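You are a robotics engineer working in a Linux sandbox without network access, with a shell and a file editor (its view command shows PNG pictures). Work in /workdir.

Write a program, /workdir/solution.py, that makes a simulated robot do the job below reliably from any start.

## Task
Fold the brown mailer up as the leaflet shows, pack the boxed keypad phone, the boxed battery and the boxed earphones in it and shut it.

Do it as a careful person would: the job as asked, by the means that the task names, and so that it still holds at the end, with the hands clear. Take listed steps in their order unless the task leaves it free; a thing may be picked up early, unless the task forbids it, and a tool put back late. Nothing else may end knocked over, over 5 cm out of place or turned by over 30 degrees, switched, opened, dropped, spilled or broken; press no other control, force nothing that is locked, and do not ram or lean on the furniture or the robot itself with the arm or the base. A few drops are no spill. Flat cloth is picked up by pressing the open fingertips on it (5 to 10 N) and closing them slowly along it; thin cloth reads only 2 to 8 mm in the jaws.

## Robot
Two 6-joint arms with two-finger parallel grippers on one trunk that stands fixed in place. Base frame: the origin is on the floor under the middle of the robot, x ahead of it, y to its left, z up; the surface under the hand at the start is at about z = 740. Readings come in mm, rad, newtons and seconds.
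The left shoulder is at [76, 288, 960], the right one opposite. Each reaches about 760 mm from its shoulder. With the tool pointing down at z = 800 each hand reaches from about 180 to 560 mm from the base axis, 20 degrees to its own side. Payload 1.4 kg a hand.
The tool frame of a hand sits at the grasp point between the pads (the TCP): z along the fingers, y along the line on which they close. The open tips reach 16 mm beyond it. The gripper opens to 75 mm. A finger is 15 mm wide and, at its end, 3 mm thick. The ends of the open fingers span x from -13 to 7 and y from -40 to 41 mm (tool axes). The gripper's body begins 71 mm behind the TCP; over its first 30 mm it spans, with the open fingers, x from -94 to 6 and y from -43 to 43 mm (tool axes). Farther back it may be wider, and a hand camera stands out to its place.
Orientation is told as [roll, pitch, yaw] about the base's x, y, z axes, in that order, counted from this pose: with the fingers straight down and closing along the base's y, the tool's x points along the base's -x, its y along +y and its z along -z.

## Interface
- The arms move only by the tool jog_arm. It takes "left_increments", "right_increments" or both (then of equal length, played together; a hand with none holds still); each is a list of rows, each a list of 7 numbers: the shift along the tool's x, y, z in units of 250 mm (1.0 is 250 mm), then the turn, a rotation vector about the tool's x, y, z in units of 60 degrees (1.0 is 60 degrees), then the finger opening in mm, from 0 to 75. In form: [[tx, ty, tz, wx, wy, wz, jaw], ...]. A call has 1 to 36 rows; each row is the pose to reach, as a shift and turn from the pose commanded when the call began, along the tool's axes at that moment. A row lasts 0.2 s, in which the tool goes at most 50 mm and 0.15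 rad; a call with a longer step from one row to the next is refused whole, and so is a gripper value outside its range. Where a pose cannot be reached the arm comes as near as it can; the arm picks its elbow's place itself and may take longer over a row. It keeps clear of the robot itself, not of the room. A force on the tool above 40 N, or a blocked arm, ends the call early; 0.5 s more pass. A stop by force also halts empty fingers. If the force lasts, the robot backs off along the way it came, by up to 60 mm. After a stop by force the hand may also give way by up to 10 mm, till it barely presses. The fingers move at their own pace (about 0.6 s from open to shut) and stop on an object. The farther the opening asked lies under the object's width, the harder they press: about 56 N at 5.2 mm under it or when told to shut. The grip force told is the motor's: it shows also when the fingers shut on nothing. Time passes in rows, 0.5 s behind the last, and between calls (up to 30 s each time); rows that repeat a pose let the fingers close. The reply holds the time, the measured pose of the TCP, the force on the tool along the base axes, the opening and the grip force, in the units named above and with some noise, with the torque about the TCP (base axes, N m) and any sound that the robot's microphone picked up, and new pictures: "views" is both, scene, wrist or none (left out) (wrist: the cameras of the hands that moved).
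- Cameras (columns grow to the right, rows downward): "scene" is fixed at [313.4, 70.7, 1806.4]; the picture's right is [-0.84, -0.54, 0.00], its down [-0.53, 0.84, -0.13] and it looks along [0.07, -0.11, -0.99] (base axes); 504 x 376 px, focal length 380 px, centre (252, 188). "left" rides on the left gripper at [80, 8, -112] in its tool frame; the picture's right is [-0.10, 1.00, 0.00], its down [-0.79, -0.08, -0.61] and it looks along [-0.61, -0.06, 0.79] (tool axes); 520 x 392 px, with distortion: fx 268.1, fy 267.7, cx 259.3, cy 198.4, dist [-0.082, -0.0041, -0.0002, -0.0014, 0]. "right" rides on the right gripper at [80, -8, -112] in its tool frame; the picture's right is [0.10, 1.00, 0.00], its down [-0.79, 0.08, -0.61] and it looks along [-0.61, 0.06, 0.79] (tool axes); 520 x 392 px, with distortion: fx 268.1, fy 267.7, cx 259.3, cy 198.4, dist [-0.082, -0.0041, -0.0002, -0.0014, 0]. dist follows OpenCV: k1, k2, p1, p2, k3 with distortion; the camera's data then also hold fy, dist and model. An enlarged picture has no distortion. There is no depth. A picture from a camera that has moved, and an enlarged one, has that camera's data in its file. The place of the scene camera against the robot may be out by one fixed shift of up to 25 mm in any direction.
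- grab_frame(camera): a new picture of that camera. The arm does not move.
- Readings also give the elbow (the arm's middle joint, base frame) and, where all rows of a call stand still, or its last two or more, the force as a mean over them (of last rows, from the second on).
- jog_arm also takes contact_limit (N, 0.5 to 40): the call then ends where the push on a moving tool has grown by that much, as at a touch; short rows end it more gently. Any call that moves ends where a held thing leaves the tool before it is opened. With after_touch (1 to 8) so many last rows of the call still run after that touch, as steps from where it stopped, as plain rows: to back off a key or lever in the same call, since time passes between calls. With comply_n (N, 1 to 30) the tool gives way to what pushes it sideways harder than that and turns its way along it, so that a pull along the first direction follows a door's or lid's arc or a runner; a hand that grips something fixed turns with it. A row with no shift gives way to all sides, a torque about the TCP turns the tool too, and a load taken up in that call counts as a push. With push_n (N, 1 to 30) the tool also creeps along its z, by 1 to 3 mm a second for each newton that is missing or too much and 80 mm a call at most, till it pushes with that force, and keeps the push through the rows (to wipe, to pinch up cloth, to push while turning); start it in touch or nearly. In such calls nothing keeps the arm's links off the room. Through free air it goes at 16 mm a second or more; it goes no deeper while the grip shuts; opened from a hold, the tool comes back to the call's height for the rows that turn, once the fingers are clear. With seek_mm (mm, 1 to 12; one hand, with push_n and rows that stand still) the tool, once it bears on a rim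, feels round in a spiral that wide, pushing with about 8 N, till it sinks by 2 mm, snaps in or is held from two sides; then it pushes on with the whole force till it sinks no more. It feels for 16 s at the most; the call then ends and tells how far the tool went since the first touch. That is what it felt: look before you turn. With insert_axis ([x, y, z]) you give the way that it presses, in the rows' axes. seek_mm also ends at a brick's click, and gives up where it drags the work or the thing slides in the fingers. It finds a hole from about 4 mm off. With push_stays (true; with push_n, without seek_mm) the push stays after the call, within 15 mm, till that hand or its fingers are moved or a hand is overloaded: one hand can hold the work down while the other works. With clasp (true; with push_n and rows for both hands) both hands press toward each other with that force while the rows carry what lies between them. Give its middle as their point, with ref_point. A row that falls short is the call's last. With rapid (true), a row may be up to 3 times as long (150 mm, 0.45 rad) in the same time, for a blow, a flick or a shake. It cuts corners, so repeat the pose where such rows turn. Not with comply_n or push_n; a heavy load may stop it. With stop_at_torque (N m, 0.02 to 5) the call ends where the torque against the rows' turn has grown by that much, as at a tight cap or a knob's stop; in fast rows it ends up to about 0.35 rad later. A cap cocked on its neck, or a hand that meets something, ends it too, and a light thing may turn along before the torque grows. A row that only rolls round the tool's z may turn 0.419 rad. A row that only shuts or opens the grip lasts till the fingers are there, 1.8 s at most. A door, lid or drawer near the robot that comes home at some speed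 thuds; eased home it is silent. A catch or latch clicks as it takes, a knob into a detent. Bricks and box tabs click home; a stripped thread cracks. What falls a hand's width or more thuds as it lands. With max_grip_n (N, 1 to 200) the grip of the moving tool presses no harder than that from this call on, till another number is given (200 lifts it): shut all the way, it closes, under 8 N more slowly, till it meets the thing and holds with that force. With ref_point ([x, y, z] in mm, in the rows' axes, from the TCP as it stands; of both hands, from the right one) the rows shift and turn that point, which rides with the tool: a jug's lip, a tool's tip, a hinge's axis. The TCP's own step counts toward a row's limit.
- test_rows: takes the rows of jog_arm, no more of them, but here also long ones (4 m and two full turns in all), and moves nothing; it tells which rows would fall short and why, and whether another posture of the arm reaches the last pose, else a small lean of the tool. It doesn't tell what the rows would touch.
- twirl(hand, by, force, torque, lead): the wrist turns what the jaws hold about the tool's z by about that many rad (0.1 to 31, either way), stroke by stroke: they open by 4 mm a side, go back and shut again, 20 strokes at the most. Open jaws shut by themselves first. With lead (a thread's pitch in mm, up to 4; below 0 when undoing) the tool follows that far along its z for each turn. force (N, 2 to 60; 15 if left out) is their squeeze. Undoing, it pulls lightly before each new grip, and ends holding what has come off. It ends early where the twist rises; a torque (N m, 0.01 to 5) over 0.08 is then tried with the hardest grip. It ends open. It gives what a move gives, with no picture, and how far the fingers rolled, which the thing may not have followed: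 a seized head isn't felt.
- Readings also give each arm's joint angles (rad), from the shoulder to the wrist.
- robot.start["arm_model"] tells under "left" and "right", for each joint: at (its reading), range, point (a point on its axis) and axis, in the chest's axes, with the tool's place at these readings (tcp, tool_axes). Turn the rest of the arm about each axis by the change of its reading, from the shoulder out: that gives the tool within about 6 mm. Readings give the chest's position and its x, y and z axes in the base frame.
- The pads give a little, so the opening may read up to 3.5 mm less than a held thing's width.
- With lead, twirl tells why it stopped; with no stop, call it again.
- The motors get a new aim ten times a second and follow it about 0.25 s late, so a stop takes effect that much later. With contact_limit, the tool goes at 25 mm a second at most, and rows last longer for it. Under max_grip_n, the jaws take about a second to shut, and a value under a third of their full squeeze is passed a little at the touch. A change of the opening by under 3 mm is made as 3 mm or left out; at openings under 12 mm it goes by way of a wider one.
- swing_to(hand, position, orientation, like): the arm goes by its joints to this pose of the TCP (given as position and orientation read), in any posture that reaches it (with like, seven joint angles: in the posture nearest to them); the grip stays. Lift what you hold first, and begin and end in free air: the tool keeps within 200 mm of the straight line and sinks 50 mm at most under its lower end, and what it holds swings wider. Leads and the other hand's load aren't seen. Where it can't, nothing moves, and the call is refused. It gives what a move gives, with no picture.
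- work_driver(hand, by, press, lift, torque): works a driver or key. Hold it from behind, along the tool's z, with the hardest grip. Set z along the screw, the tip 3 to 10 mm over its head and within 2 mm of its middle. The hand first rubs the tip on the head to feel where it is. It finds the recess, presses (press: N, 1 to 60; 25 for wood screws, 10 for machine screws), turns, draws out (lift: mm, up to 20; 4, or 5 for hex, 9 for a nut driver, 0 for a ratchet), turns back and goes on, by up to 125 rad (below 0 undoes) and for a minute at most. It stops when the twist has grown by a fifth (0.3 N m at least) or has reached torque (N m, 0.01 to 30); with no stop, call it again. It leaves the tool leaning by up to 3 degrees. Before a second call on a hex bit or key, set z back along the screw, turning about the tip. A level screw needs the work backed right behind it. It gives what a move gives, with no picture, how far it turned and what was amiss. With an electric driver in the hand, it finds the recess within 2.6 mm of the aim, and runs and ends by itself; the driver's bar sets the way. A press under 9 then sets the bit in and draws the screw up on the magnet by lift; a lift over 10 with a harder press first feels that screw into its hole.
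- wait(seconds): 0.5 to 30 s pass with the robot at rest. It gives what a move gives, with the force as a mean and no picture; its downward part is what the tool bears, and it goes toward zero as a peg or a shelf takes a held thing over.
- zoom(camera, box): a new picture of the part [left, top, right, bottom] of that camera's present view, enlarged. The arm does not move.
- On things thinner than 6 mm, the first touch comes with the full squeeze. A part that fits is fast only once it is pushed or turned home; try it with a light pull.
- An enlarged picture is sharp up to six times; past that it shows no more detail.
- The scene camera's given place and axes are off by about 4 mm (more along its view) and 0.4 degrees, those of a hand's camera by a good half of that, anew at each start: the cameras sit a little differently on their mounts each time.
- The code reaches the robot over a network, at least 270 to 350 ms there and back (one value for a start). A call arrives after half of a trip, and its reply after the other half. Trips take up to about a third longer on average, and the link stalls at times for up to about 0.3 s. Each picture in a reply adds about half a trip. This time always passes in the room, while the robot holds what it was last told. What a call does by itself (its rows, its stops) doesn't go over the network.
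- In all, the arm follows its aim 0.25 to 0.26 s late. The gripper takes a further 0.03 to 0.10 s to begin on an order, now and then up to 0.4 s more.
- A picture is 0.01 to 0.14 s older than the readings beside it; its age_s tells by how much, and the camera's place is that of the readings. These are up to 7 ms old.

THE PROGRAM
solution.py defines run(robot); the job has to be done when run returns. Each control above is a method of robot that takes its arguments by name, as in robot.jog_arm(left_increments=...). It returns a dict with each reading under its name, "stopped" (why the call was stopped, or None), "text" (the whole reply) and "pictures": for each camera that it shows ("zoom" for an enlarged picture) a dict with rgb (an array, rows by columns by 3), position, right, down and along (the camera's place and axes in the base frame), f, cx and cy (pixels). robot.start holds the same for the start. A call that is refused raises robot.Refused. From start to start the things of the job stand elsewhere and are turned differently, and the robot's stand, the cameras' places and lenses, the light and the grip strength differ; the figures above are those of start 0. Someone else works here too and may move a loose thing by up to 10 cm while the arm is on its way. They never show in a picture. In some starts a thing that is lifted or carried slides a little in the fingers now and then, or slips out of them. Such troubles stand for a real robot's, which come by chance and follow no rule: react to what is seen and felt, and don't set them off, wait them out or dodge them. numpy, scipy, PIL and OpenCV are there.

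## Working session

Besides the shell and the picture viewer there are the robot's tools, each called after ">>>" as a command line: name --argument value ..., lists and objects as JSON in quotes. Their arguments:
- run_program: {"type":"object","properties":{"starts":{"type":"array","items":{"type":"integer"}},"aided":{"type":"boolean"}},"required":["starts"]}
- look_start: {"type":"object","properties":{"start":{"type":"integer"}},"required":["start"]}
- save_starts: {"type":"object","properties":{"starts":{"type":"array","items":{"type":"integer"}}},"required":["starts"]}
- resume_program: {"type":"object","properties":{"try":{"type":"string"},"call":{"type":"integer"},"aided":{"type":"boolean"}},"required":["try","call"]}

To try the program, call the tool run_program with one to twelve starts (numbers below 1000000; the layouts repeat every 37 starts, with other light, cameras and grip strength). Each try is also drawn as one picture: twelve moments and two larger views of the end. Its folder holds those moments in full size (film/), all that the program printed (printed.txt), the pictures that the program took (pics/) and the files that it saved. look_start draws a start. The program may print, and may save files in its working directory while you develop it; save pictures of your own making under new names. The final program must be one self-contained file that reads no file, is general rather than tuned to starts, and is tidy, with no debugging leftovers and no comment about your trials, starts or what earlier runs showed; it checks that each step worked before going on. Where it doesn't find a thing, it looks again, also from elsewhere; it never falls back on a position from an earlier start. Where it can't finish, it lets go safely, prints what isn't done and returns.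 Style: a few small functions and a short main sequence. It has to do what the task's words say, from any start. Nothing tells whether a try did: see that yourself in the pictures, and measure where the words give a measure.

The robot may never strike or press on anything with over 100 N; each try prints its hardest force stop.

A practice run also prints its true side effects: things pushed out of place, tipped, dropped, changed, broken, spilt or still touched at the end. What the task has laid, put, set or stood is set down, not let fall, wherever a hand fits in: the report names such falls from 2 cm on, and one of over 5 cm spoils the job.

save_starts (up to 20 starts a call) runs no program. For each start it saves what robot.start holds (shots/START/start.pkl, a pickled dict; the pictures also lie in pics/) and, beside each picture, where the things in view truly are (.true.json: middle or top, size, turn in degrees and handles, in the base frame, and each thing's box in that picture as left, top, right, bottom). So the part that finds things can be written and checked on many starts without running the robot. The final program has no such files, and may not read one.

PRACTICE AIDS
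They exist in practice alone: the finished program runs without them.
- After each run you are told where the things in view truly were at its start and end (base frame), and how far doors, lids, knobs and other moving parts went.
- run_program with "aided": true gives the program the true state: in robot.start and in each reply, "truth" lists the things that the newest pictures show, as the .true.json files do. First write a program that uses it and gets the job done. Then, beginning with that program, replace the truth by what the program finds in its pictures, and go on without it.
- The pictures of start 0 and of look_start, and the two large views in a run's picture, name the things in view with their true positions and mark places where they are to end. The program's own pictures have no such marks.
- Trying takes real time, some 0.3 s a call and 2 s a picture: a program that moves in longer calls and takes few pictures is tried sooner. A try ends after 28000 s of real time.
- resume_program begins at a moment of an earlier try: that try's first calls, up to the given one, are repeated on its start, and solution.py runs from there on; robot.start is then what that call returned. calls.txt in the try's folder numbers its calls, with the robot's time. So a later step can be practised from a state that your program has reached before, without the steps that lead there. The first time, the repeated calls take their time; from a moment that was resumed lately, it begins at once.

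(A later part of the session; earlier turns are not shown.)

```bash
cd /workdir; cat src/d_see.py
```

```text
# ---------------------------------------------------------------- seeing

PANELS = list(OUTLINES)
FOLDS = PANELS[1:]
PATTERN = np.full((600, 600), -1, np.int8)                   # the flat blank, 1 px a mm: which panel is where
for number, outline in enumerate(OUTLINES.values()):
    cv2.fillPoly(PATTERN, [np.int32((outline + 300) * 16)], number, shift=4)


def border(outline, step=4):
    """Points along the sides of an outline, and the way out of it at each."""
    area = cv2.contourArea(np.float32(outline), True)
    points, ways = [], []
    for a, b in zip(outline, np.roll(outline, -1, 0)):
        along = unit(b - a)
        for s in np.arange(2.5, np.linalg.norm(b - a) - 2, step):
            points.append([*(a + s * along), CARD / 2])
            ways.append(np.sign(area) * np.array([along[1], -along[0], 0]))
    return np.array(points), np.array(ways)


BORDERS = [border(outline) for outline in OUTLINES.values()]
OUTLINE = np.concatenate([points for points, _ in BORDERS])


class View:
    """A picture. R and p are its camera's axes and place as now believed."""

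    def __init__(self, picture, arm=None):
        self.lens, self.arm = picture, arm
        self.R, self.p = np.c_[picture["right"], picture["down"], picture["along"]], np.array(picture["position"])
        self.told = self.R, self.p
        if arm:
            self.q = arm.q
            p, R, _, _ = forward(arm.side, arm.q)
            self.told = R.T @ self.R, R.T @ (self.p - p)
        self.rgb = cv2.GaussianBlur(np.float32(picture["rgb"]), (0, 0), 0.8) + 4
        red, blue = self.rgb[..., 0], self.rgb[..., 2]
        self.warmth, self.brown = np.log(red / blue), red - 0.85 * blue

    def pose(self, error):
        """The camera's axes and place, given the errors of its mount."""
        R, p = self.told
        R, p = rot(error[-3:]) @ R, p + error[-6:-3]
        if self.arm:
            place, tool, _, _ = forward(self.arm.side, self.q + error[:6])
            R, p = tool @ R, tool @ p + place + error[6:9]
        return R, p

    def project(self, points):
        """Rows and columns at which points of the room show."""
        lens = self.lens
        x, y, z = np.moveaxis((points - self.p) @ self.R, -1, 0)
        x, y = x / np.maximum(z, 1e-3), y / np.maximum(z, 1e-3)
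        k1, k2, p1, p2, _ = lens.get("dist", np.zeros(5))
        r = np.minimum(x * x + y * y, 2.5)
        gain = 1 + k1 * r + k2 * r * r
        column = (x * gain + 2 * p1 * x * y + p2 * (r + 2 * x * x)) * lens["f"] + lens["cx"] - 0.5
        row = (y * gain + 2 * p2 * x * y + p1 * (r + 2 * y * y)) * lens.get("fy", lens["f"]) + lens["cy"] - 0.5
        return row, column

    def ground(self, pixels, height):
        """Where the lines of sight through these pixels (column, row) come down to a height over the table."""
        lens = self.lens
        inner = np.array([[lens["f"], 0, lens["cx"] - 0.5], [0, lens.get("fy", lens["f"]), lens["cy"] - 0.5], [0, 0, 1]])
        flat = cv2.undistortPoints(np.float32(pixels), inner, np.float32(lens.get("dist", np.zeros(5))))[:, 0]
        rays = np.c_[flat, np.ones(len(flat))] @ self.R.T
        return np.float32(self.p[:2] + rays[:, :2] * (TABLE + height - self.p[2]) / np.minimum(rays[:, 2:], -0.05))

    def tints(self):
        """How much warmer, greener and lighter than the table top each pixel is."""
        red, green, blue = np.moveaxis(np.log(self.rgb), -1, 0)
        tints = [red - blue, green - (red + blue) / 2, (red + green + blue) / 3]
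        seen = np.array([self.sample(tint, GRID[70:230:2, 100:350:2]).ravel() for tint in tints]).T
        seen = seen[seen[:, 2] > np.nanpercentile(seen[:, 2], 90) - 0.9]
        table = np.median(seen[seen[:, 0] < np.percentile(seen[:, 0], 5) + 0.13], 0)
        return [tint - value for tint, value in zip(tints, table)]

    def sample(self, image, points):
        return map_coordinates(image, self.project(points), order=1, cval=np.nan)

    def edges(self, points, ways, reach):
        """How many `ways` (a pixel each) from each point the card ends and the table begins, else nan."""
        steps = np.arange(-reach - 4, reach + 4.1, 0.5)
        line = points[:, None] + steps[:, None] * ways[:, None]
        brown, warmth = self.sample(self.brown, line), self.sample(self.warmth, line)
        drop = brown[:, 4:-12] - brown[:, 12:-4]
        inside, beyond = warmth[:, 2:-14], np.minimum(warmth[:, 16:], warmth[:, 12:-4])
        drop[~((inside > 0.25) & (inside - beyond > 0.42) & (drop > 0.4 * brown[:, 2:-14]))] = 0
        best = np.argmax(drop * (1 - 0.3 * abs(steps[8:-8]) / reach), 1)
        near = best[:, None] + np.arange(3, 14)
        slope = np.maximum(np.take_along_axis(brown, near - 1, 1) - np.take_along_axis(brown, near + 1, 1), 0) ** 2
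        found = (slope * steps[near]).sum(1) / (slope.sum(1) + 1e-9)
        return np.where(drop.max(1) > 8, found, np.nan)


def silhouette(box, view):
    """Points of the room where the mailer should end in a view, a pixel's way outward there, and their panels."""
    world = yaw(box.heading)
    frames = [(world @ R, world @ p + box.place) for R, p in (box.frame(*panel) for panel in PANELS)]
    parts = []
    for number, ((R, p), (flat, out)) in enumerate(zip(frames, BORDERS)):
        points, out = flat @ R.T + p, out @ R.T
        facing = (view.p - points[0]) @ R[:, 2]
        points = points + np.sign(facing) * R[:, 2] * CARD / 2
        rays = points - view.p
        far = np.linalg.norm(rays, axis=1, keepdims=True)
        ways = np.cross(np.cross(out, R[:, 2]), rays)
        ways *= np.sign((ways * out).sum(1, keepdims=True)) * far / np.linalg.norm(ways, axis=1, keepdims=True) / view.lens["f"]
        keep = abs(facing) > 0.12 * far[:, 0]
        parts.append((points[keep], ways[keep], np.full(keep.sum(), number)))
    points, ways, owners = map(np.concatenate, zip(*parts))
    size = np.linalg.norm(ways, axis=1, keepdims=True)
    free = np.ones(len(points), bool)
    for number, (R, p) in enumerate(frames):
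        eye = R.T @ (view.p - p)
        for margin in (3.5, 7):
            rays = (points + ways * np.maximum(margin / size, margin) - view.p) @ R
            depth = (CARD / 2 - eye[2]) / (rays[:, 2] + 1e-9)
            x, y = np.clip(eye[:2] + depth[:, None] * rays[:, :2] + 300.5, 0, 599).astype(int).T
            free &= (PATTERN[y, x] != number) | (depth < 0) | (owners == number)
    return points[free], ways[free], owners[free]


def covered(box, view):
    """The pixels of a view that the mailer would cover."""
    mask = np.zeros(view.brown.shape, np.uint8)
    for panel, (flat, _) in zip(PANELS, BORDERS):
        R, p = box.frame(*panel)
        rows, columns = view.project(box.room(flat[::2] @ R.T + p))
        cv2.fillPoly(mask, [np.int32(np.clip(np.c_[columns, rows], -2000, 2000))], 1)
    return mask > 0


def likeness(box, view):
    """For each pixel, from -1 to 1, how much it looks like the card that shows where the mailer is believed to be."""
    card = np.median(np.r_[0.45, view.warmth[covered(box, view) & (view.warmth > 0.25)]])
    return np.interp(view.warmth - card, [-0.55, -0.3, -0.16, -0.07, 0.15, 0.25], [-1, -0.1, -0.2, 1, 1, -0.5])


GRID = np.stack(np.meshgrid(np.arange(-100, 1100, 4.0), np.arange(-900, 900, 4.0), [TABLE], indexing="ij"), -1)[:, :, 0]


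def find_blank(view):
    """Place and heading at which a flat blank stands out best from the table in a view."""
    warmth = np.float32(np.clip(np.nan_to_num(view.sample(view.warmth, GRID)), -0.3, 0.7))
    around = np.stack(np.meshgrid(*[np.arange(-80, 81) * 4.0] * 2, [0], indexing="ij"), -1)[:, :, 0]
    best = (-np.inf,)
    for heading in range(-180, 180, 3):
        x, y, _ = np.moveaxis(np.clip(around @ yaw(heading) + 300.5, 0, 599).astype(int), -1, 0)
        card = np.uint8(PATTERN[y, x] >= 0)
        inner, outer = card - cv2.erode(card, np.ones((15, 15))), cv2.dilate(card, np.ones((11, 11))) - card
        kernel = card / card.sum() + inner / inner.sum() - 2.0 * outer / outer.sum()
        score = cv2.filter2D(warmth, -1, np.float32(kernel))[60:220, 100:350]
        i, j = np.unravel_index(score.argmax(), score.shape)
        best = max(best, (score[i, j], *GRID[i + 60, j + 100, :2], heading))
    return best[1:]


CELLS = GRID[::2, ::2]


def match(image, headings, stamp, allowed=True):
    """Heading and place at which a stamp, a function of x and y, fits an image of the CELLS best."""
    around = np.stack(np.meshgrid(*[np.arange(-78, 79) * 8.0] * 2, [0], indexing="ij"), -1)[:, :, 0]
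    best = (-np.inf,)
    for heading in headings:
        kernel = np.float32(stamp(*np.moveaxis(around @ yaw(heading), -1, 0)[:2]))
        score = np.where(allowed, cv2.filter2D(np.float32(image), -1, kernel, borderType=cv2.BORDER_CONSTANT), -np.inf)
        best = max(best, (score.max(), heading, score.argmax()))
    return best[1], CELLS.reshape(-1, 3)[best[2]]


def papery(warm, green, light):
    return (warm > 0.12) & (warm < 0.55) & (light + 2 * warm > 0.45) & (light > -0.1)


class Table:
    """The table top and the foot of the leaflet on its far half: rectangles of known size, laid over a view."""
    HALF = np.array([375, 500])

    def __init__(self, view):
        def foot(x, y):
            return np.where((abs(x - 20) < 20) & (abs(y) < 210), 1, -1 * ((abs(x + 5) < 25) & (abs(y) < 240)))
        warm, green, light = (view.sample(tint, CELLS) for tint in view.tints())
        self.heading, self.middle = match((warm < 0.15) - 0.1 * (warm >= 0.15), range(-90, 90),
                                          lambda x, y: (abs(x) < self.HALF[0]) & (abs(y) < self.HALF[1]))
        far_half = (abs((CELLS - self.middle) @ yaw(self.heading) - [130, 0, 0]) < [130, 290, 1]).all(-1)
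        self.leaflet = match(1.0 * papery(warm, green, light) - (warm < 0.12) * (light > -0.7),
                             self.heading + np.arange(-30, 31, 2), foot, far_half)

    def margins(self, points):
        """How far points lie from the long edges and from the ends."""
        return self.HALF - abs((points - self.middle) @ yaw(self.heading))[..., :2]

    def from_leaflet(self, points):
        heading, place = self.leaflet
        return (abs((points - place) @ yaw(heading) - [96, 0, 0])[..., :2] - [96, 210]).max(-1)

    def inside(self, points):
        """How far points lie from the nearest edge and from the leaflet; below zero beyond them."""
        return np.minimum(self.margins(points).min(-1), self.from_leaflet(points))

    def site(self, x, heading=0):
        """A place for the mailer x mm ahead of the robot, moved off the nearer end and onto the table as far as need be."""
        place, inward = np.array([x, np.clip(0.4 * self.middle[1], -10, 20), TABLE]), yaw(self.heading)[:, 0]
        lack, way = max(75 + 20 * abs(inward[1]) - self.margins(place)[0], 0), inward * [1, 2.5, 0]
        return Mailer(*(place + lack * way / (way @ inward))[:2], heading)


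@dataclass
class Good:
    """A boxed good, the test of its colour, and where it was last seen."""
    name: str
    size: tuple
    coloured: callable
    place: np.ndarray = None
    heading: float = 0.0

    def spot(self, view, table, height=0, slack=14):
        """Look for the good in a view, lying at a height over the table. True if a patch has its colour and size."""
        mask = cv2.morphologyEx(np.uint8(self.coloured(*view.tints())), cv2.MORPH_CLOSE, np.ones((5, 5)))
        found = []
        for contour in cv2.findContours(mask, cv2.RETR_EXTERNAL, cv2.CHAIN_APPROX_SIMPLE)[0]:
            hull = cv2.convexHull(contour)
            if cv2.contourArea(hull) < 100:
                continue
            foot, top = (cv2.convexHull(view.ground(hull, height + up)) for up in (0, self.size[2]))
            area, shared = cv2.intersectConvexConvex(foot, top)
            if area > 500:
                (x, y), sides, heading = cv2.minAreaRect(shared)
                misfit = abs(np.sort(sides)[::-1] - self.size[:2]).max() + 40 * (1 - area / np.prod(sides))
                if table.inside(np.array([x, y, 0])) > -10:
                    found.append((misfit, x, y, heading + 90 * (sides[0] < sides[1])))
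        misfit, x, y, heading = min(found, default=(np.inf, 0, 0, 0))
        if misfit < slack:
            self.place, self.heading = np.array([x, y, TABLE + height]), heading
        return misfit < slack


def goods():
    return [Good("phone", (124, 54, 19), papery),
            Good("battery", (68, 44, 16), lambda warm, green, light: warm + 0.35 * np.minimum(light + 0.3, 0) > 0.92),
            Good("earphones", (72, 46, 17), lambda warm, green, light: (green < -0.17) & (warm < 0.4))]


def carries(fold, panel):
    """Whether a panel moves when a crease is folded."""
    while panel[0] != "floor" and panel != fold:
        parent = CREASES[panel[0]][0]
        panel = parent, panel[1] * (parent in SIDED)
    return panel == fold


CARRIES = np.array([[carries(fold, panel) for fold in FOLDS] for panel in PANELS])
POSE, ANGLES, JITTER = np.arange(3), 3 + np.arange(len(FOLDS)), np.arange(-6, 0)
MOUNT = {"left": ANGLES[-1] + 1 + np.arange(15), "right": ANGLES[-1] + 16 + np.arange(15), "scene": np.arange(-12, -6)}
ARM_SPREAD = [0.03, 0.02, 0.02, 0.07, 0.04, 0.04, 8, 8, 4, 2, 2, 2, 0.006, 0.006, 0.006]


class Sight:
    """One filter for all that pictures tell: the mailer's place and creases, and the errors of arms and cameras."""

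    def __init__(self, arms, box):
        self.arms, self.box = arms, box
        spread = np.r_[25, 25, 3, np.zeros(len(FOLDS)), ARM_SPREAD, ARM_SPREAD, 15, 15, 15, 0.008, 0.008, 0.008, np.zeros(6)]
        self.state, self.doubt = np.zeros(len(spread)), np.diag(spread ** 2)

    def unsettle(self, index, spread):
        """Forget what was known of these parts of the state."""
        self.doubt[index, :] = self.doubt[:, index] = 0
        self.doubt[index, index] = np.square(spread)

    def gather(self):
        box = self.box
        return np.r_[box.place[:2], box.heading, [box.angle[fold] for fold in FOLDS], self.state[ANGLES[-1] + 1:-6], np.zeros(6)]

    def adopt(self, state, view=None):
        self.state = state
        self.box.place[:2], self.box.heading = state[:2], state[2]
        self.box.angle.update(zip(FOLDS, state[ANGLES]))
        for arm in self.arms.arm.values():
            arm.error = state[MOUNT[arm.name]]
        if view:
            R, p = view.pose(state[self.mount(view)])
            view.R, view.p = rot(state[-3:]) @ R, p + state[-6:-3]

    def mount(self, view):
        return MOUNT[view.arm.name if view.arm else "scene"]

    def slopes(self, view, points, ways, owners):
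        """How many pixels each edge point moves outward as each part of the state grows."""
        box, normal = self.box, ways / (ways ** 2).sum(1, keepdims=True)
        J = np.zeros((len(points), len(self.state)))
        J[:, :2], J[:, 2] = normal[:, :2], np.cross(points - box.place, normal)[:, 2] * np.pi / 180
        for n, (name, side) in enumerate(FOLDS):
            (R, p), (_, (x, y), (dx, dy)) = box.frame(name, side), CREASES[name]
            pivot = box.place + yaw(box.heading) @ (R @ [x, y * side, CARD / 2] + p)
            axis = yaw(box.heading) @ R @ [dy * side, -dx, 0]
            J[:, ANGLES[n]] = CARRIES[owners, n] * (np.cross(points - pivot, normal) @ axis) * np.pi / 180
        J[:, JITTER] = -np.c_[normal, np.cross(points - view.p, normal)]
        error = self.state[self.mount(view)]
        R0, p0 = view.pose(error)
        for index, nudge in zip(self.mount(view), np.eye(len(error)) * 1e-4):
            R, p = view.pose(error + nudge)
            J[:, index] = J[:, JITTER] @ np.r_[p - p0, rotvec(R @ R0.T)] / 1e-4
        return J

    def search(self, views, folds, strides=(12, 12, 6, 6, 3)):
        """Learn from views after the mailer may have shifted and these creases may stand anywhere in their ranges."""
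        self.unsettle(POSE, [15, 15, 6])
        angles = ANGLES[[FOLDS.index(fold) for fold in folds]]
        self.unsettle(angles, 8)
        state, expected, doubt = self.gather(), self.gather()[angles], self.doubt.copy()
        for view in views:
            self.adopt(state, view)
        cards = [likeness(self.box, view) for view in views]

        def score(state):
            self.adopt(state)
            agreement = sum(card[covered(self.box, view)].sum() for card, view in zip(cards, views))
            return agreement - 3 * np.minimum(abs(state[angles] - expected), 20).sum()
        moves = np.eye(len(state))
        for size in strides:
            for index, (low, high) in zip(angles, folds.values()):
                state = max((state + (angle - state[index]) * moves[index] for angle in np.arange(low, high + 1, 3.0)), key=score)
            for move in moves[POSE] * [[size], [size], [min(size / 2, 8)]]:
                state = max((state + steps * move for steps in (0, -1, 1, -2, 2)), key=score)
        self.adopt(state)
        for reach in (14, 6):
            self.doubt = doubt.copy()
            self.state[ANGLES[-1] + 1:] = state[ANGLES[-1] + 1:]
            seen = sum(self.fit(view, reach) for view in views)
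        return seen

    def fit(self, view, widest=45):
        """Learn from a view. Gives how many edge points agree with the mailer as it is then believed."""
        self.unsettle(JITTER, np.repeat([0.6, 0.003], 3))
        prior = self.gather()
        self.adopt(prior, view)
        reach, doubt = None, self.doubt
        for _ in range(12):
            points, ways, owners = silhouette(self.box, view)
            J = self.slopes(view, points, ways, owners)
            if reach is None:
                reach = min(2.5 * np.sqrt(np.percentile(((J @ doubt) * J).sum(1), 80)), widest)
            reach = max(int(reach), 3)
            miss = view.edges(points, ways, reach)
            J, miss = J[np.isfinite(miss)], miss[np.isfinite(miss)]
            target, left = miss + J @ (self.state - prior), miss
            for _ in range(4):
                scale = max(reach / 5, 0.8)
                weight = 1 / (1 + (left / scale) ** 2) ** 2 / scale ** 2
                doubt = np.linalg.solve(np.eye(len(prior)) + self.doubt @ (J.T * weight) @ J, self.doubt)
                change = doubt @ J.T @ (weight * target)
                left = target - J @ change
            self.adopt(prior + change, view)
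            if reach == 3 and np.linalg.norm(left - miss) <= 0.15 * np.sqrt(len(miss)):
                break
            reach *= 0.7
        self.doubt = (doubt + doubt.T) / 2
        return int((abs(left) < 1).sum())
```

```bash
cd /workdir; cat src/e_job.py src/f_fold.py
```

```text
# ---------------------------------------------------------------- the work place

class Job:
    """The robot's arms and sight, and the mailer."""

    def __init__(self, robot):
        self.robot, self.arms = robot, Arms(robot)
        self.scene = View(robot.start["pictures"]["scene"])
        self.box = Mailer(*find_blank(self.scene))
        self.sight = Sight(self.arms, self.box)
        self.goods = goods()
        self.find_table(self.scene)

    def find_table(self, view):
        """Find the table, and on it the places for the flat blank, for pushing up the back and the front wall, and for the rest."""
        self.sight.adopt(self.sight.gather(), view)
        table = self.table = Table(view)
        x = next((x for x in range(400, 320, -5) if table.from_leaflet(table.site(x, 2).room(OUTLINE)).min() > 0), 320)
        self.flat, self.middle, self.far, self.near = table.site(x, 2), table.site(max(x, 368), 2), table.site(462), table.site(422)

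    def move(self, ways, step=40, steady=False, **options):
        for side in ways:
            self.arms[side].extra = self.arms[side].extra * steady
        if not self.arms.move(ways, step, **options):
            raise Failed("an arm met something unforeseen")

    def follow(self, ways, firm, step=9, most=12, slack=4):
        """Move in short steps; the `firm` hands make up for their lag, with up to `most` N, and stop where they cannot.
        True if they have arrived."""
        arms = self.arms
        last = {side: replace(arms[side].aim, force=arms[side].aim.force - arms[side].extra) for side in ways}
        for n in range(max(map(len, ways.values()))):
            goal = {side: way[min(n, len(way) - 1)] for side, way in ways.items()}
            parts = max(gap((last[side].place(aim.tip), last[side].R), (aim.point, aim.R), step, 0.25) for side, aim in goal.items())
            for share in np.arange(1, parts + 1) / parts:
                aims = {side: last[side].toward(aim, share) for side, aim in goal.items()}
                for _ in range(4):
                    self.move({side: [replace(aim, force=aim.force + arms[side].extra)] for side, aim in aims.items()}, step / 2, steady=True)
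                    lag = {side: aims[side].point - arms[side].tip() for side in firm}
                    for side in firm:
                        force = arms[side].aim.force + 0.8 * arms[side].force_for(lag[side])
                        arms[side].extra = force * min(1, most / np.linalg.norm(force)) - aims[side].force
                    if max(map(np.linalg.norm, lag.values())) < slack:
                        break
                behind = max(map(np.linalg.norm, lag.values()))
                if behind > 32:
                    raise Failed("a finger is caught")
                if behind > 4 * slack:
                    return False
            last = goal
        return behind < 1.5 * slack

    def views(self, ways):
        """Move the hands and take their cameras' pictures once they are at rest."""
        self.move({side: way + way[-1:] * 2 for side, way in ways.items()}, views="wrist")
        return [View(self.arms.reply["pictures"][NAME[side]], self.arms[side]) for side in ways]

    def measure(self, ways, folds):
        """Find the mailer, and the angles of these creases within their ranges, from the ends of the ways."""
        if self.sight.search(self.views(ways), folds) < 40:
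            raise Failed("the mailer is not where it was")

    def overview(self, middle, radius):
        """An enlarged view by the scene camera of the room around a point."""
        self.sight.adopt(self.sight.gather(), self.scene)
        rows, columns = self.scene.project(middle + radius * np.r_[np.eye(3)[:2], -np.eye(3)[:2]])
        height, width = self.scene.brown.shape
        half = np.hypot(rows[0] - rows[2], columns[0] - columns[2]) / 2 * np.array([width / height, 1])
        centre = np.array([columns.mean(), rows.mean()])
        box = np.clip([centre - half, centre + half], 0, [width, height]).ravel()
        view = View(self.robot.zoom(camera="scene", box=[int(edge) for edge in box])["pictures"]["zoom"])
        self.sight.adopt(self.sight.gather(), view)
        return view


def parked(side, height=160):
    return Aim(np.array([270, 330.0 * side, TABLE + height]), yaw(0) * [-1, 1, -1], 0)


LOOKOUTS = [((-60, 170, 120), (0, -15), 0), ((70, 140, 80), (10, -55), 10), ((30, 110, 80), (0, -68), 0),
            ((-50, 130, 150), (20, -10), 20), ((20, 130, 90), (40, -10), -90), ((40, 120, 90), (30, 0), 0)]


def calibrate(job):
    """Learn the arms' errors by viewing the flat blank in many postures.
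    The first view can mislead the filter, so each is tried as the first."""
    def learn(first):
        box.place[0], box.place[1], box.heading = found
        job.sight = Sight(job.arms, box)
        job.sight.fit(overall)
        return np.array([[job.sight.fit(view) for view in pair] for pair in views[first:] + views[:first]])
    box, around = job.box, job.table.site(400, 2)
    job.move({side: [parked(side, 200)] for side in NAME})
    overall = job.overview(box.place, 340)
    found = find_blank(overall)
    views = [job.views({side: [around.aim(side, *lookout)] for side in NAME}) for lookout in LOOKOUTS]
    views.append(job.views({side: [parked(side, 200)] for side in NAME}))
    seen = learn(max(range(len(views)), key=lambda first: learn(first).sum())); note('seen %s' % seen.T.tolist())
    if np.median(seen, 0).min() > 70 and job.sight.fit(job.overview(box.place, 340), 4) > 0.6 * job.sight.fit(overall, 4):
        return True
    job.sight = Sight(job.arms, box)
    job.sight.adopt(job.sight.gather())
    raise Failed("the mailer is not where it was")


PIVOT = np.array([50.0, 0, 0])                               # middle of the least circle around the blank
SPOTS = np.array([(x, y, 0) for x in range(-105, 290, 20) for y in range(-210, 211, 20)
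                  if (PATTERN[y + 286:y + 315, x + 286:x + 315] >= 0).mean() > 0.93])


def between(start, goal, share):
    """The blank on its way from one place to another."""
    heading = start.heading + share * ((goal.heading - start.heading + 180) % 360 - 180)
    a, b = start.room(PIVOT), goal.room(PIVOT)
    return Mailer(*(a + share * (b - a) - yaw(heading) @ PIVOT)[:2], heading)


def pins(job, stages, farthest):
    """Two spots far apart on the blank that the left and the right hand can follow through the stages."""
    paths = np.array([box.room(SPOTS) for box in stages])
    ease = {}
    for side in NAME:
        reach = np.linalg.norm(paths[..., :2] - [60, 300 * side], axis=2)
        ease[side] = np.min([reach - 240, farthest - reach, paths[..., 0] - 255, job.table.inside(paths) - 15], axis=(0, 1))
    apart = np.linalg.norm(SPOTS[:, None] - SPOTS, axis=2)
    aside = (paths[:, :, None, 1] - paths[:, None, :, 1]).min(0) - 180
    ease = np.minimum(np.minimum(ease[LEFT][:, None], ease[RIGHT]), aside)
    score = np.where(ease > 0, np.minimum(apart, 330) + np.minimum(ease, 30), 0)
    left, right = np.unravel_index(score.argmax(), score.shape)
    return {LEFT: SPOTS[left], RIGHT: SPOTS[right]} if score.max() > 190 else None


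def drag(job, stages, spots, twist=-60, press=8.5):
    """Two fingertips press on spots of the flat card and take it through the stages."""
    box, ways = job.box, {}
    for side, spot in spots.items():
        path = np.array([stage.room(np.array(spot)) for stage in stages]) + 4 * UP
        pulls = [(press * 0.42 + 0.2) * unit(step) for step in np.gradient(path, axis=0) + 1e-6]
        tool = Mailer(0, 0, 0).aim(side, (0, 0, 0), (10, -15), twist).R
        down = [(path[0] + 50 * UP, 0 * UP), (path[0] + 10 * UP, 0 * UP), (path[0], -UP), (path[0], -press * UP)]
        along = [(point, pull - press * UP) for point, pull in zip(path, pulls)]
        up = [(path[-1], -press * UP), (path[-1], -press * UP), (path[-1] + 5 * UP, 0 * UP), (path[-1] + 50 * UP, 0 * UP)]
        ways[side] = [Aim(point, tool, 0, TIP, force) for point, force in down + along + up]
    job.move({side: way[:2] for side, way in ways.items()})
    job.move({side: way[2:] for side, way in ways.items()}, 14)
    box.place, box.heading = stages[-1].place, stages[-1].heading


def stroke(job, goal):
    """Drag the blank as far toward the goal as the hands can follow it in one go, if possible without stretching."""
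    for farthest, share in product((500, 560, 610), (1, 0.7, 0.5, 0.35, 0.25, 0.15)):
        stages = [between(job.box, goal, part) for part in np.linspace(0, share, 9)]
        spots = pins(job, stages, farthest) if abs(stages[-1].heading - job.box.heading) < 70 else None
        if spots:
            return drag(job, stages, spots)
    raise Failed("the mailer lies out of reach")


def find_again(job):
    """Find the mailer anew, with the hands out of the way."""
    box = job.box
    job.move({side: [parked(side)] for side in NAME})
    view = job.overview(box.place, 380)
    if max(box.angle.values()) < 8:
        box.place[0], box.place[1], box.heading = find_blank(view)
        job.sight.unsettle(POSE, [5, 5, 2])
        seen = job.sight.fit(view)
    else:
        seen = job.sight.search([view], {}, (40, 40, 20, 12, 6, 3))
    note('found %d %s %.1f' % (seen, fmt(box.place[:2], 1), box.heading))
    if seen < 60:
        raise Failed("the mailer is not to be found")


def astray(box, goal, slack=1.0):
    return np.linalg.norm(goal.place - box.place) > 15 * slack or abs((goal.heading - box.heading + 180) % 360 - 180) > 5 * slack


def nudge(job, goal):
    """Slide the mailer, which lies nearly right, by its side flaps or as near to them as the table reaches."""
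    def spot(side):
        spots = [np.array([-25, y * side, 0]) for y in range(190, 29, -20)]
        return max(spots, key=lambda spot: min(job.table.inside(job.box.room(spot)), job.table.inside(goal.room(spot)), 15))
    over = 1 + min(0.2, 8 / np.linalg.norm(goal.place - job.box.place))
    drag(job, [between(job.box, goal, share) for share in np.linspace(0, over, 5)], {side: spot(side) for side in NAME}, -80)


def place_blank(job, goal):
    for _ in range(10):
        if not astray(job.box, goal, 2):
            return
        stroke(job, goal)
        find_again(job)
    raise Failed("the mailer does not slide to the work place")


# ---------------------------------------------------------------- folding the end walls and their ears

BACK, FRONT, LID, TUCK = ("back", 0), ("front", 0), ("lid", 0), ("tuck", 0)
END = {BACK: 1, FRONT: -1}
EDGE, HEEL = (4, 0, 16), (-4.5, 0, 16)                       # the shut tips at their straight and their slanted edge


def ear(wall, side):
    return wall[0] + " ear", side


def read(table, angle):
    """The values that a table, with angles in its first column, gives for an angle."""
    angles, *columns = np.transpose(table)
    return [np.interp(angle, angles, column) for column in columns]


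def slant(lean, twist):
    """Lean and twist of a hand that comes in from its side, leaning along the line on which it closes."""
    s, c = sincos(twist)
    return (lean * s, -lean * c), twist


def hold(job, side, spot, lean, twist, force, jaw=0):
    """Aims that set the fingertips down on the card and press."""
    return [job.box.aim(side, (*spot, z), lean, twist, jaw, np.multiply(force, share)) for z, share in ((30, 0), (14, 0), (5, 0.1), (5, 1))]


def shifted(job, side, aim, *shifts):
    """The aim, without its force, moved by each of these shifts in the mailer's frame."""
    return [replace(aim, point=aim.point + yaw(job.box.heading) @ [x, y * side, z], force=np.zeros(3)) for x, y, z in shifts]


def rise(job, side, height=30):
    """Aims that ease a hand's pressure and lift it straight up."""
    return shifted(job, side, job.arms[side].aim, (0, 0, 3), (0, 0, height))


def aside(job, side):
    """Where a hand waits, clear of the box and with a view of it."""
    return job.box.aim(side, (-20, 200, 140), (10, -45))


def before(job, side):
    """Where a hand sees the whole front wall."""
    return job.box.aim(side, (-50, 200, 140), (0, -45))


def above(job, side):
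    """Where a hand sees the raised lid against the table."""
    return job.box.aim(side, (-50, 150, 260), (20, -15))


def gate(job, side, twist=-90):
    """Where a hand turns on its way in over the floor, or out."""
    return job.box.aim(side, (-10, 170, 110), (5, -28), twist)


def hold_front(job, side, height=38):
    """Pinch the front wall, stand it upright, draw the box to the near work place and press it down."""
    def grip(angle, z, jaw, force=0):
        x = -59 - 50 * sincos(angle)[1]
        return box.aim(side, (x, 48, z), (0, -28), -90, jaw, (0, -0.15 * force, -force))
    box = job.box
    rest, box.angle[FRONT] = box.angle[FRONT], 90
    job.move({side: [gate(job, side), grip(rest, 95, 44)]})
    job.move({side: [grip(rest, height, 44)] * 2 + [grip(90, height, 20)] + [grip(90, height, 0)] * 4}, 20)
    if job.arms[side].width < 0.8:
        raise Failed("the fingers have missed the front wall")
    if astray(box, job.near):
        box.place, box.heading = job.near.place.copy(), job.near.heading
        job.move({side: [grip(90, height, 0, 0.5)] * 2}, 8)
    job.move({side: [grip(90, height, 0, 13)]})
    job.measure({-side: [aside(job, -side)]}, {BACK: (box.angle[BACK] - 12, 95)})


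def let_go(job, side, jaw=36):
    """Ease a hand's pressure, open it, and lift it out."""
    eased, up = shifted(job, side, job.arms[side].aim, (0, 0, 1), (0, 10, 60))
    job.move({side: [eased] * 2 + [replace(eased, jaw=jaw)] * 4 + [replace(up, jaw=jaw), gate(job, side)]}, 25)


def survey(job, folds, lookout=aside):
    job.measure({side: [lookout(job, side)] for side in NAME}, folds)


def scrape(job, side, flap, x, edge, peak, push=8):
    """Lift a flat flap by the friction of one pad on its cut edge."""
    def pad(angle, out=0, push=0, lift=0, z=0.5):
        box = job.box.folded({(flap, side): angle})
        return box.aim(side, (x, edge + out, z), (0, -8), 0, 56, (0, -push, lift), (1, 28, 16), flap)
    job.move({side: [pad(0, 8, z=50), pad(0, 8, z=8)]}, 25)
    job.move({side: [pad(0, 8, 0, -1), pad(0, 8, 0, -3), pad(0, 8, 0, -3), pad(0, 3, 1, -2), pad(0, 0, 2, -2)]
              + [pad(0, 0, push, lift) for lift in np.arange(-2, 1.1, 0.5)]}, 4)
    job.move({side: [pad(angle, 0, push, 1) for angle in np.linspace(5, peak, 5)]}, 3)
    job.move({side: [pad(peak, 0, 1, 1), pad(peak - 5, 12), pad(peak / 2, 25)]}, 10)


def loosen_ear(job, wall, side):
    """Bend a wall's ear off the table, so that a finger fits under it."""
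    end, flap = END[wall], ear(wall, side)
    for _ in range(4):
        if job.box.angle[flap] > 6 or job.table.inside(job.box.room(np.array([97 * end, 150 * side, 0]))) < -25:
            return
        job.move({-side: hold(job, -side, (15 * end + 15, 48), (14, -22), -90, (0, -3, -17))}, 25)
        scrape(job, side, flap[0], 83 * end, 149.5, 48)
        job.measure({side: [job.box.aim(side, (70 * end - 10, 190, 70), (5, -35), 10, 75)]}, {flap: (0, 45)})
        job.move({-side: rise(job, -side)})
    raise Failed("an ear does not come off the table")


PRIES = {                                   # wall's angle, finger's y and z on the wall, its lean, twist and roll
    BACK: [(0, 100, 3, 66, 35, 0), (3, 98, 2, 66, 35, 0), (10, 94, 0, 66, 35, 0), (20, 91, -2, 68, 30, 8),
           (40, 90, -3, 72, 20, 20), (64, 90, -3, 74, 12, 33)],
    FRONT: [(0, 100, 3, 66, 30, 0), (3, 98, 2, 66, 30, 0), (10, 93, 0, 66, 28, 0), (20, 92, -2, 66, 28, 0),
            (40, 91, -3, 66, 28, 0), (60, 90, -3, 63, 32, 0), (85, 90, -3, 58, 38, 0)]}


def pry(job, wall, side):
    """Wedge the lower one of the open fingers under an ear and raise the wall on it."""
    box, end, table = job.box, END[wall], PRIES[wall]
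    peak, rest = table[-1][0], table[-1][0] / 2
    outer, inner = (112, 84) if wall == BACK else (107, 97)
    low = 0 if box.angle[ear(wall, side)] > 6 else -8

    def finger(angle, push=0, lift=0, x=outer, out=0, up=0):
        y, z, lean, twist, roll = read(table, angle)
        return box.folded({wall: angle}).aim(side, (x * end, y + out, z + up), *slant(lean, twist), 75,
                                             (0, -push, lift), (3, 37.5, 16), wall[0], -roll)
    holder = (hold(job, -side, (10, 15), (15, -25), -90, (2, -3, -18)) if wall == BACK else
              hold(job, -side, (5, 28), (14, -27), -95, (-1.5, -4, -17)))
    job.move({side: [box.aim(side, (inner * end, 175, 30), *slant(50, 20), 75, tip=(3, 37.5, 16)),
                     finger(0, x=inner, out=70, up=17), finger(0, x=inner, out=60, up=3 + 1.5 * low)], -side: holder}, 25)
    job.move({side: [finger(0, 0, -0.5, inner + 3, 45, low), finger(0, 1, 0, 104, 20, 1), finger(0, 2, -0.5, out=3), finger(0, 4)]}, 6)
    job.move({side: [finger(3, 4, 5)]}, 3); note('3', side)
    job.follow({side: [finger(row[0], 3 if row[0] < 30 or wall == BACK else 1, 5) for row in table[2:]]}, [side], most=9); note('pried', side)
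    job.move({side: [finger(0.77 * peak, lift=1.5), finger(rest, up=-3), finger(rest, x=inner + 10, out=80)]}, 12)
    lookout = box.aim(side, (40, 185, 135), (15, -35), 5) if wall == BACK else before(job, side)
    job.measure({side: [box.aim(side, (65 * end, 200, 65), (10, -48), 10, 75), lookout]}, {wall: (0, 70), ear(wall, side): (0, 90)})
    job.move({-side: rise(job, -side)})


def ear_ranges(job, wall):
    return {ear(wall, side): (-50, 100 if job.box.angle[ear(wall, side)] > 35 else 40) for side in NAME}


BACK_PUSH = [                               # wall's angle, finger's place on the blank, its lean and twist, its push
    (30, 184, 108, -24, 20, -74, 15, 2), (55, 184, 108, -14, 11, -75, 8, 2), (75, 184, 108, -8, 0, -72, 0, 2),
    (95, 184, 108, -4, -7, -66, -6, 2), (122, 184, 108, -3, -8, -54, -8, 2), (132, 150, 69, -3, -8, -38, -35, 3),
    (142, 114, 30, -3, -8, -24, -70, 5), (155, 114, 30, -3, -8, -24, -70, 10), (170, 114, 30, -3, -8, -24, -70, 17)]


def push_back(job):
    """Bend the back wall forward by the lid's wing and let it spring back. Once it stands half way,
    the other hand holds a side flap instead of the floor, and the finger slides down onto the wall and irons it."""
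    rest = job.box.angle[BACK]
    peak, after = (170, 85) if rest > 52 else (122, 62)

    def finger(angle, share=0, out=0, off=0):
        x, y, z, *lean, twist, push = read(BACK_PUSH, angle)
        return job.box.folded({BACK: angle}).aim(LEFT, (x, y + out, z - off), lean, twist, 0,
                                                 np.array([-0.25, 0, 1]) * push * share, EDGE, "back")

    def holder(angle):
        lean, force = read([(55, 18, 16), (75, 28, 14), (95, 38, 11), (120, 47, 9)], angle)
        return (hold(job, RIGHT, (0, 190), (0, -36), -90, (1, -3, -17), 66) if peak > 130 else
                hold(job, RIGHT, (-30, 22), (lean, -10), -90, (2.3, 0, -force)))
    angles = [row[0] for row in BACK_PUSH if rest + 15 < row[0] <= peak]
    job.move({LEFT: [finger(rest, out=80, off=-15), finger(rest, out=62)], RIGHT: holder(0)}, 25)
    job.move({LEFT: [finger(rest, off=2), finger(rest + 10, 0.25)]}, 12)
    for angle in angles:
        job.follow({LEFT: [finger(angle, 1)], RIGHT: holder(angle)[-1:]}, [LEFT], step=18, most=3 + read(BACK_PUSH, angle)[-1], slack=7); note('%d'%angle, LEFT, RIGHT)
    angles = [angle for angle in angles[-2::-1] if angle > after] + [after]
    job.move({LEFT: [finger(angle, 0.4 * (angle > after)) for angle in angles] + [finger(after, off=5), finger(after, out=72, off=5)],
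              RIGHT: [holder(angle)[-1] for angle in angles]}, 20)
    job.measure({LEFT: [job.box.aim(LEFT, (40, 210, 150), (10, -45), 10), job.box.aim(LEFT, (-30, 190, 170), (20, -35), 25)]},
                {BACK: (15, 110), **ear_ranges(job, BACK)})
    job.move({RIGHT: rise(job, RIGHT)})


def push_front(job):
    """Ride up the front wall with the fingers' slanted edge and press it nearly flat onto the floor."""
    def finger(angle, off=0, share=1, y=65):
        lean, twist, down = read([(45, 36, 55, 0.5), (80, 32, 18, 0.5), (100, 15, 0, 6), (125, 10, 0, 6), (150, 18, 0, 1), (175, 22, 0, 1)], angle)
        s, c = sincos(max(135 - lean - angle, 0))
        return job.box.folded({FRONT: angle}).aim(LEFT, (-122 + 20 * c, y, -20 * s - off), (lean, -22), twist, 0,
                                                  np.array([down, 0, 4.5]) * share, HEEL, "front")

    def holder(angle):
        pull, force = read([(40, 1, 16), (90, 1.5, 16), (120, 1, 16), (150, 0.5, 9), (170, 0, 9)], angle)
        return hold(job, RIGHT, (30, 25), (15, -22), -95, (-pull, -3, -force))
    rest, peak = job.box.angle[FRONT], 178
    job.move({LEFT: [finger(rest + 10, 25, 0, 170), finger(rest, 10, 0, 130)], RIGHT: holder(rest)}, 25)
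    job.move({LEFT: [finger(rest, 8, 0), finger(rest + 10, 0, 0.3)]}, 10)
    angles = np.linspace(rest + 25, peak, 8)
    job.follow({LEFT: [finger(angle) for angle in angles], RIGHT: [holder(angle)[-1] for angle in angles]}, [LEFT], step=12, most=11, slack=6); note('peak', LEFT, RIGHT)
    job.move({LEFT: [finger(angle, 0, (angle - 90) / (peak - 90)) for angle in np.linspace(peak, 90, 5)[1:]]
              + [finger(90, 15, 0), finger(90, 15, 0, 170)]}, 15)
    job.move({RIGHT: rise(job, RIGHT, 12) + [job.box.aim(RIGHT, (0, 60, 70), (16, -18), -92), gate(job, RIGHT)]})
    survey(job, {FRONT: (30, 110), **ear_ranges(job, FRONT)}, before)


def raise_wall(job, wall):
    """Stand an end wall up. Card springs back by half, so it has to be bent nearly flat onto the floor."""
    box, upright = job.box, 85 if wall == BACK else 82
    for nudges in range(3):
        survey(job, {wall: (0, 105)}, aside if wall == BACK else before)
        goal = job.far if wall == FRONT else job.flat if box.angle[wall] < 18 else job.middle
        if nudges < 2 and box.angle[wall] < 80 and astray(box, goal):
            nudge(job, goal)
        else:
            break
    side = RIGHT if box.angle[wall] < 18 and box.angle[ear(wall, LEFT)] > 40 else LEFT
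    job.move({-side: [gate(job, -side)]})
    if box.angle[wall] < 18:
        loosen_ear(job, wall, side)
        pry(job, wall, side)
    else:
        for _ in range(3):
            if box.angle[wall] < upright and not astray(box, goal, 3):
                (push_back if wall == BACK else push_front)(job)
    job.move({-side: [gate(job, -side)]})
    return box.angle[wall] > 76


def bend(job, side, fold, spot, postures, force, lead=25, way=(0, 1, 0.25)):
    """Push a panel at a spot with the shut fingers, up to the last angle of their postures, and let it spring back.
    The postures are rows of angle, lean and twist; the fingers come and go along `way`. True if it got there."""
    def finger(angle, push=0):
        *lean, twist = read(postures, angle)
        return job.box.folded({fold: angle}).aim(side, (*spot, -4), lean, twist, 0, (0, 0, push), EDGE, fold[0])
    rest, peak = job.box.angle[fold], postures[-1][0]
    first, after = finger(rest - lead), max(0.55 * peak, rest)
    job.move({side: shifted(job, side, first, np.multiply(way, 70) + 50 * UP, np.multiply(way, 40))})
    job.move({side: [first]}, 12); note('at', side)
    way_over = [finger(angle, force) for angle in np.linspace(min(rest + 15, peak), peak, 8)]
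    reached = job.follow({side: way_over}, [side], step=16, most=3 * force, slack=5); note('peak %s' % reached, side)
    job.move({side: [finger(peak + share * (after - peak), force * (1 - share)) for share in (0.3, 0.65, 1)]
              + shifted(job, side, finger(after - 4), np.multiply(way, 15), np.multiply(way, 80) + 20 * UP)}, 15); note('off', side)
    job.box.angle[fold] = after
    return reached


EAR_STROKES = [                             # wall, the ear's angle below which the stroke is needed, postures
    (BACK, 40, [(-62, 0, -55, -45), (-38, 8, -55, -30), (0, 15, -55, -15), (40, 15, -55, 0), (70, 15, -55, 15), (100, 22, -49, 30)]),
    (BACK, 62, [(25, 10, -48, -114), (60, 20, -48, -114), (90, 15, -48, -105), (125, 15, -47, -100), (160, 25, -45, -90)]),
    (FRONT, 62, [(0, 30, -40, -75), (70, 30, -40, -60), (110, 18, -44, -65), (160, 2, -46, -75)])]


def fold_ears(job, side):
    """Swing both ears of a side in between the walls."""
    ears = [ear(wall, side) for wall in END]
    survey(job, {**{flap: (-50, 100) for flap in ears}, **{wall: (60, 100) for wall in END}})
    if min(job.box.angle[flap] for flap in ears) >= 62:
        return True
    hold_front(job, -side)
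    for wall, below, postures in EAR_STROKES:
        if job.box.angle[ear(wall, side)] < below:
            bend(job, side, ear(wall, side), (74 * END[wall], 139), postures, 1.5, 25 + 5 * END[wall])
    let_go(job, -side)
```

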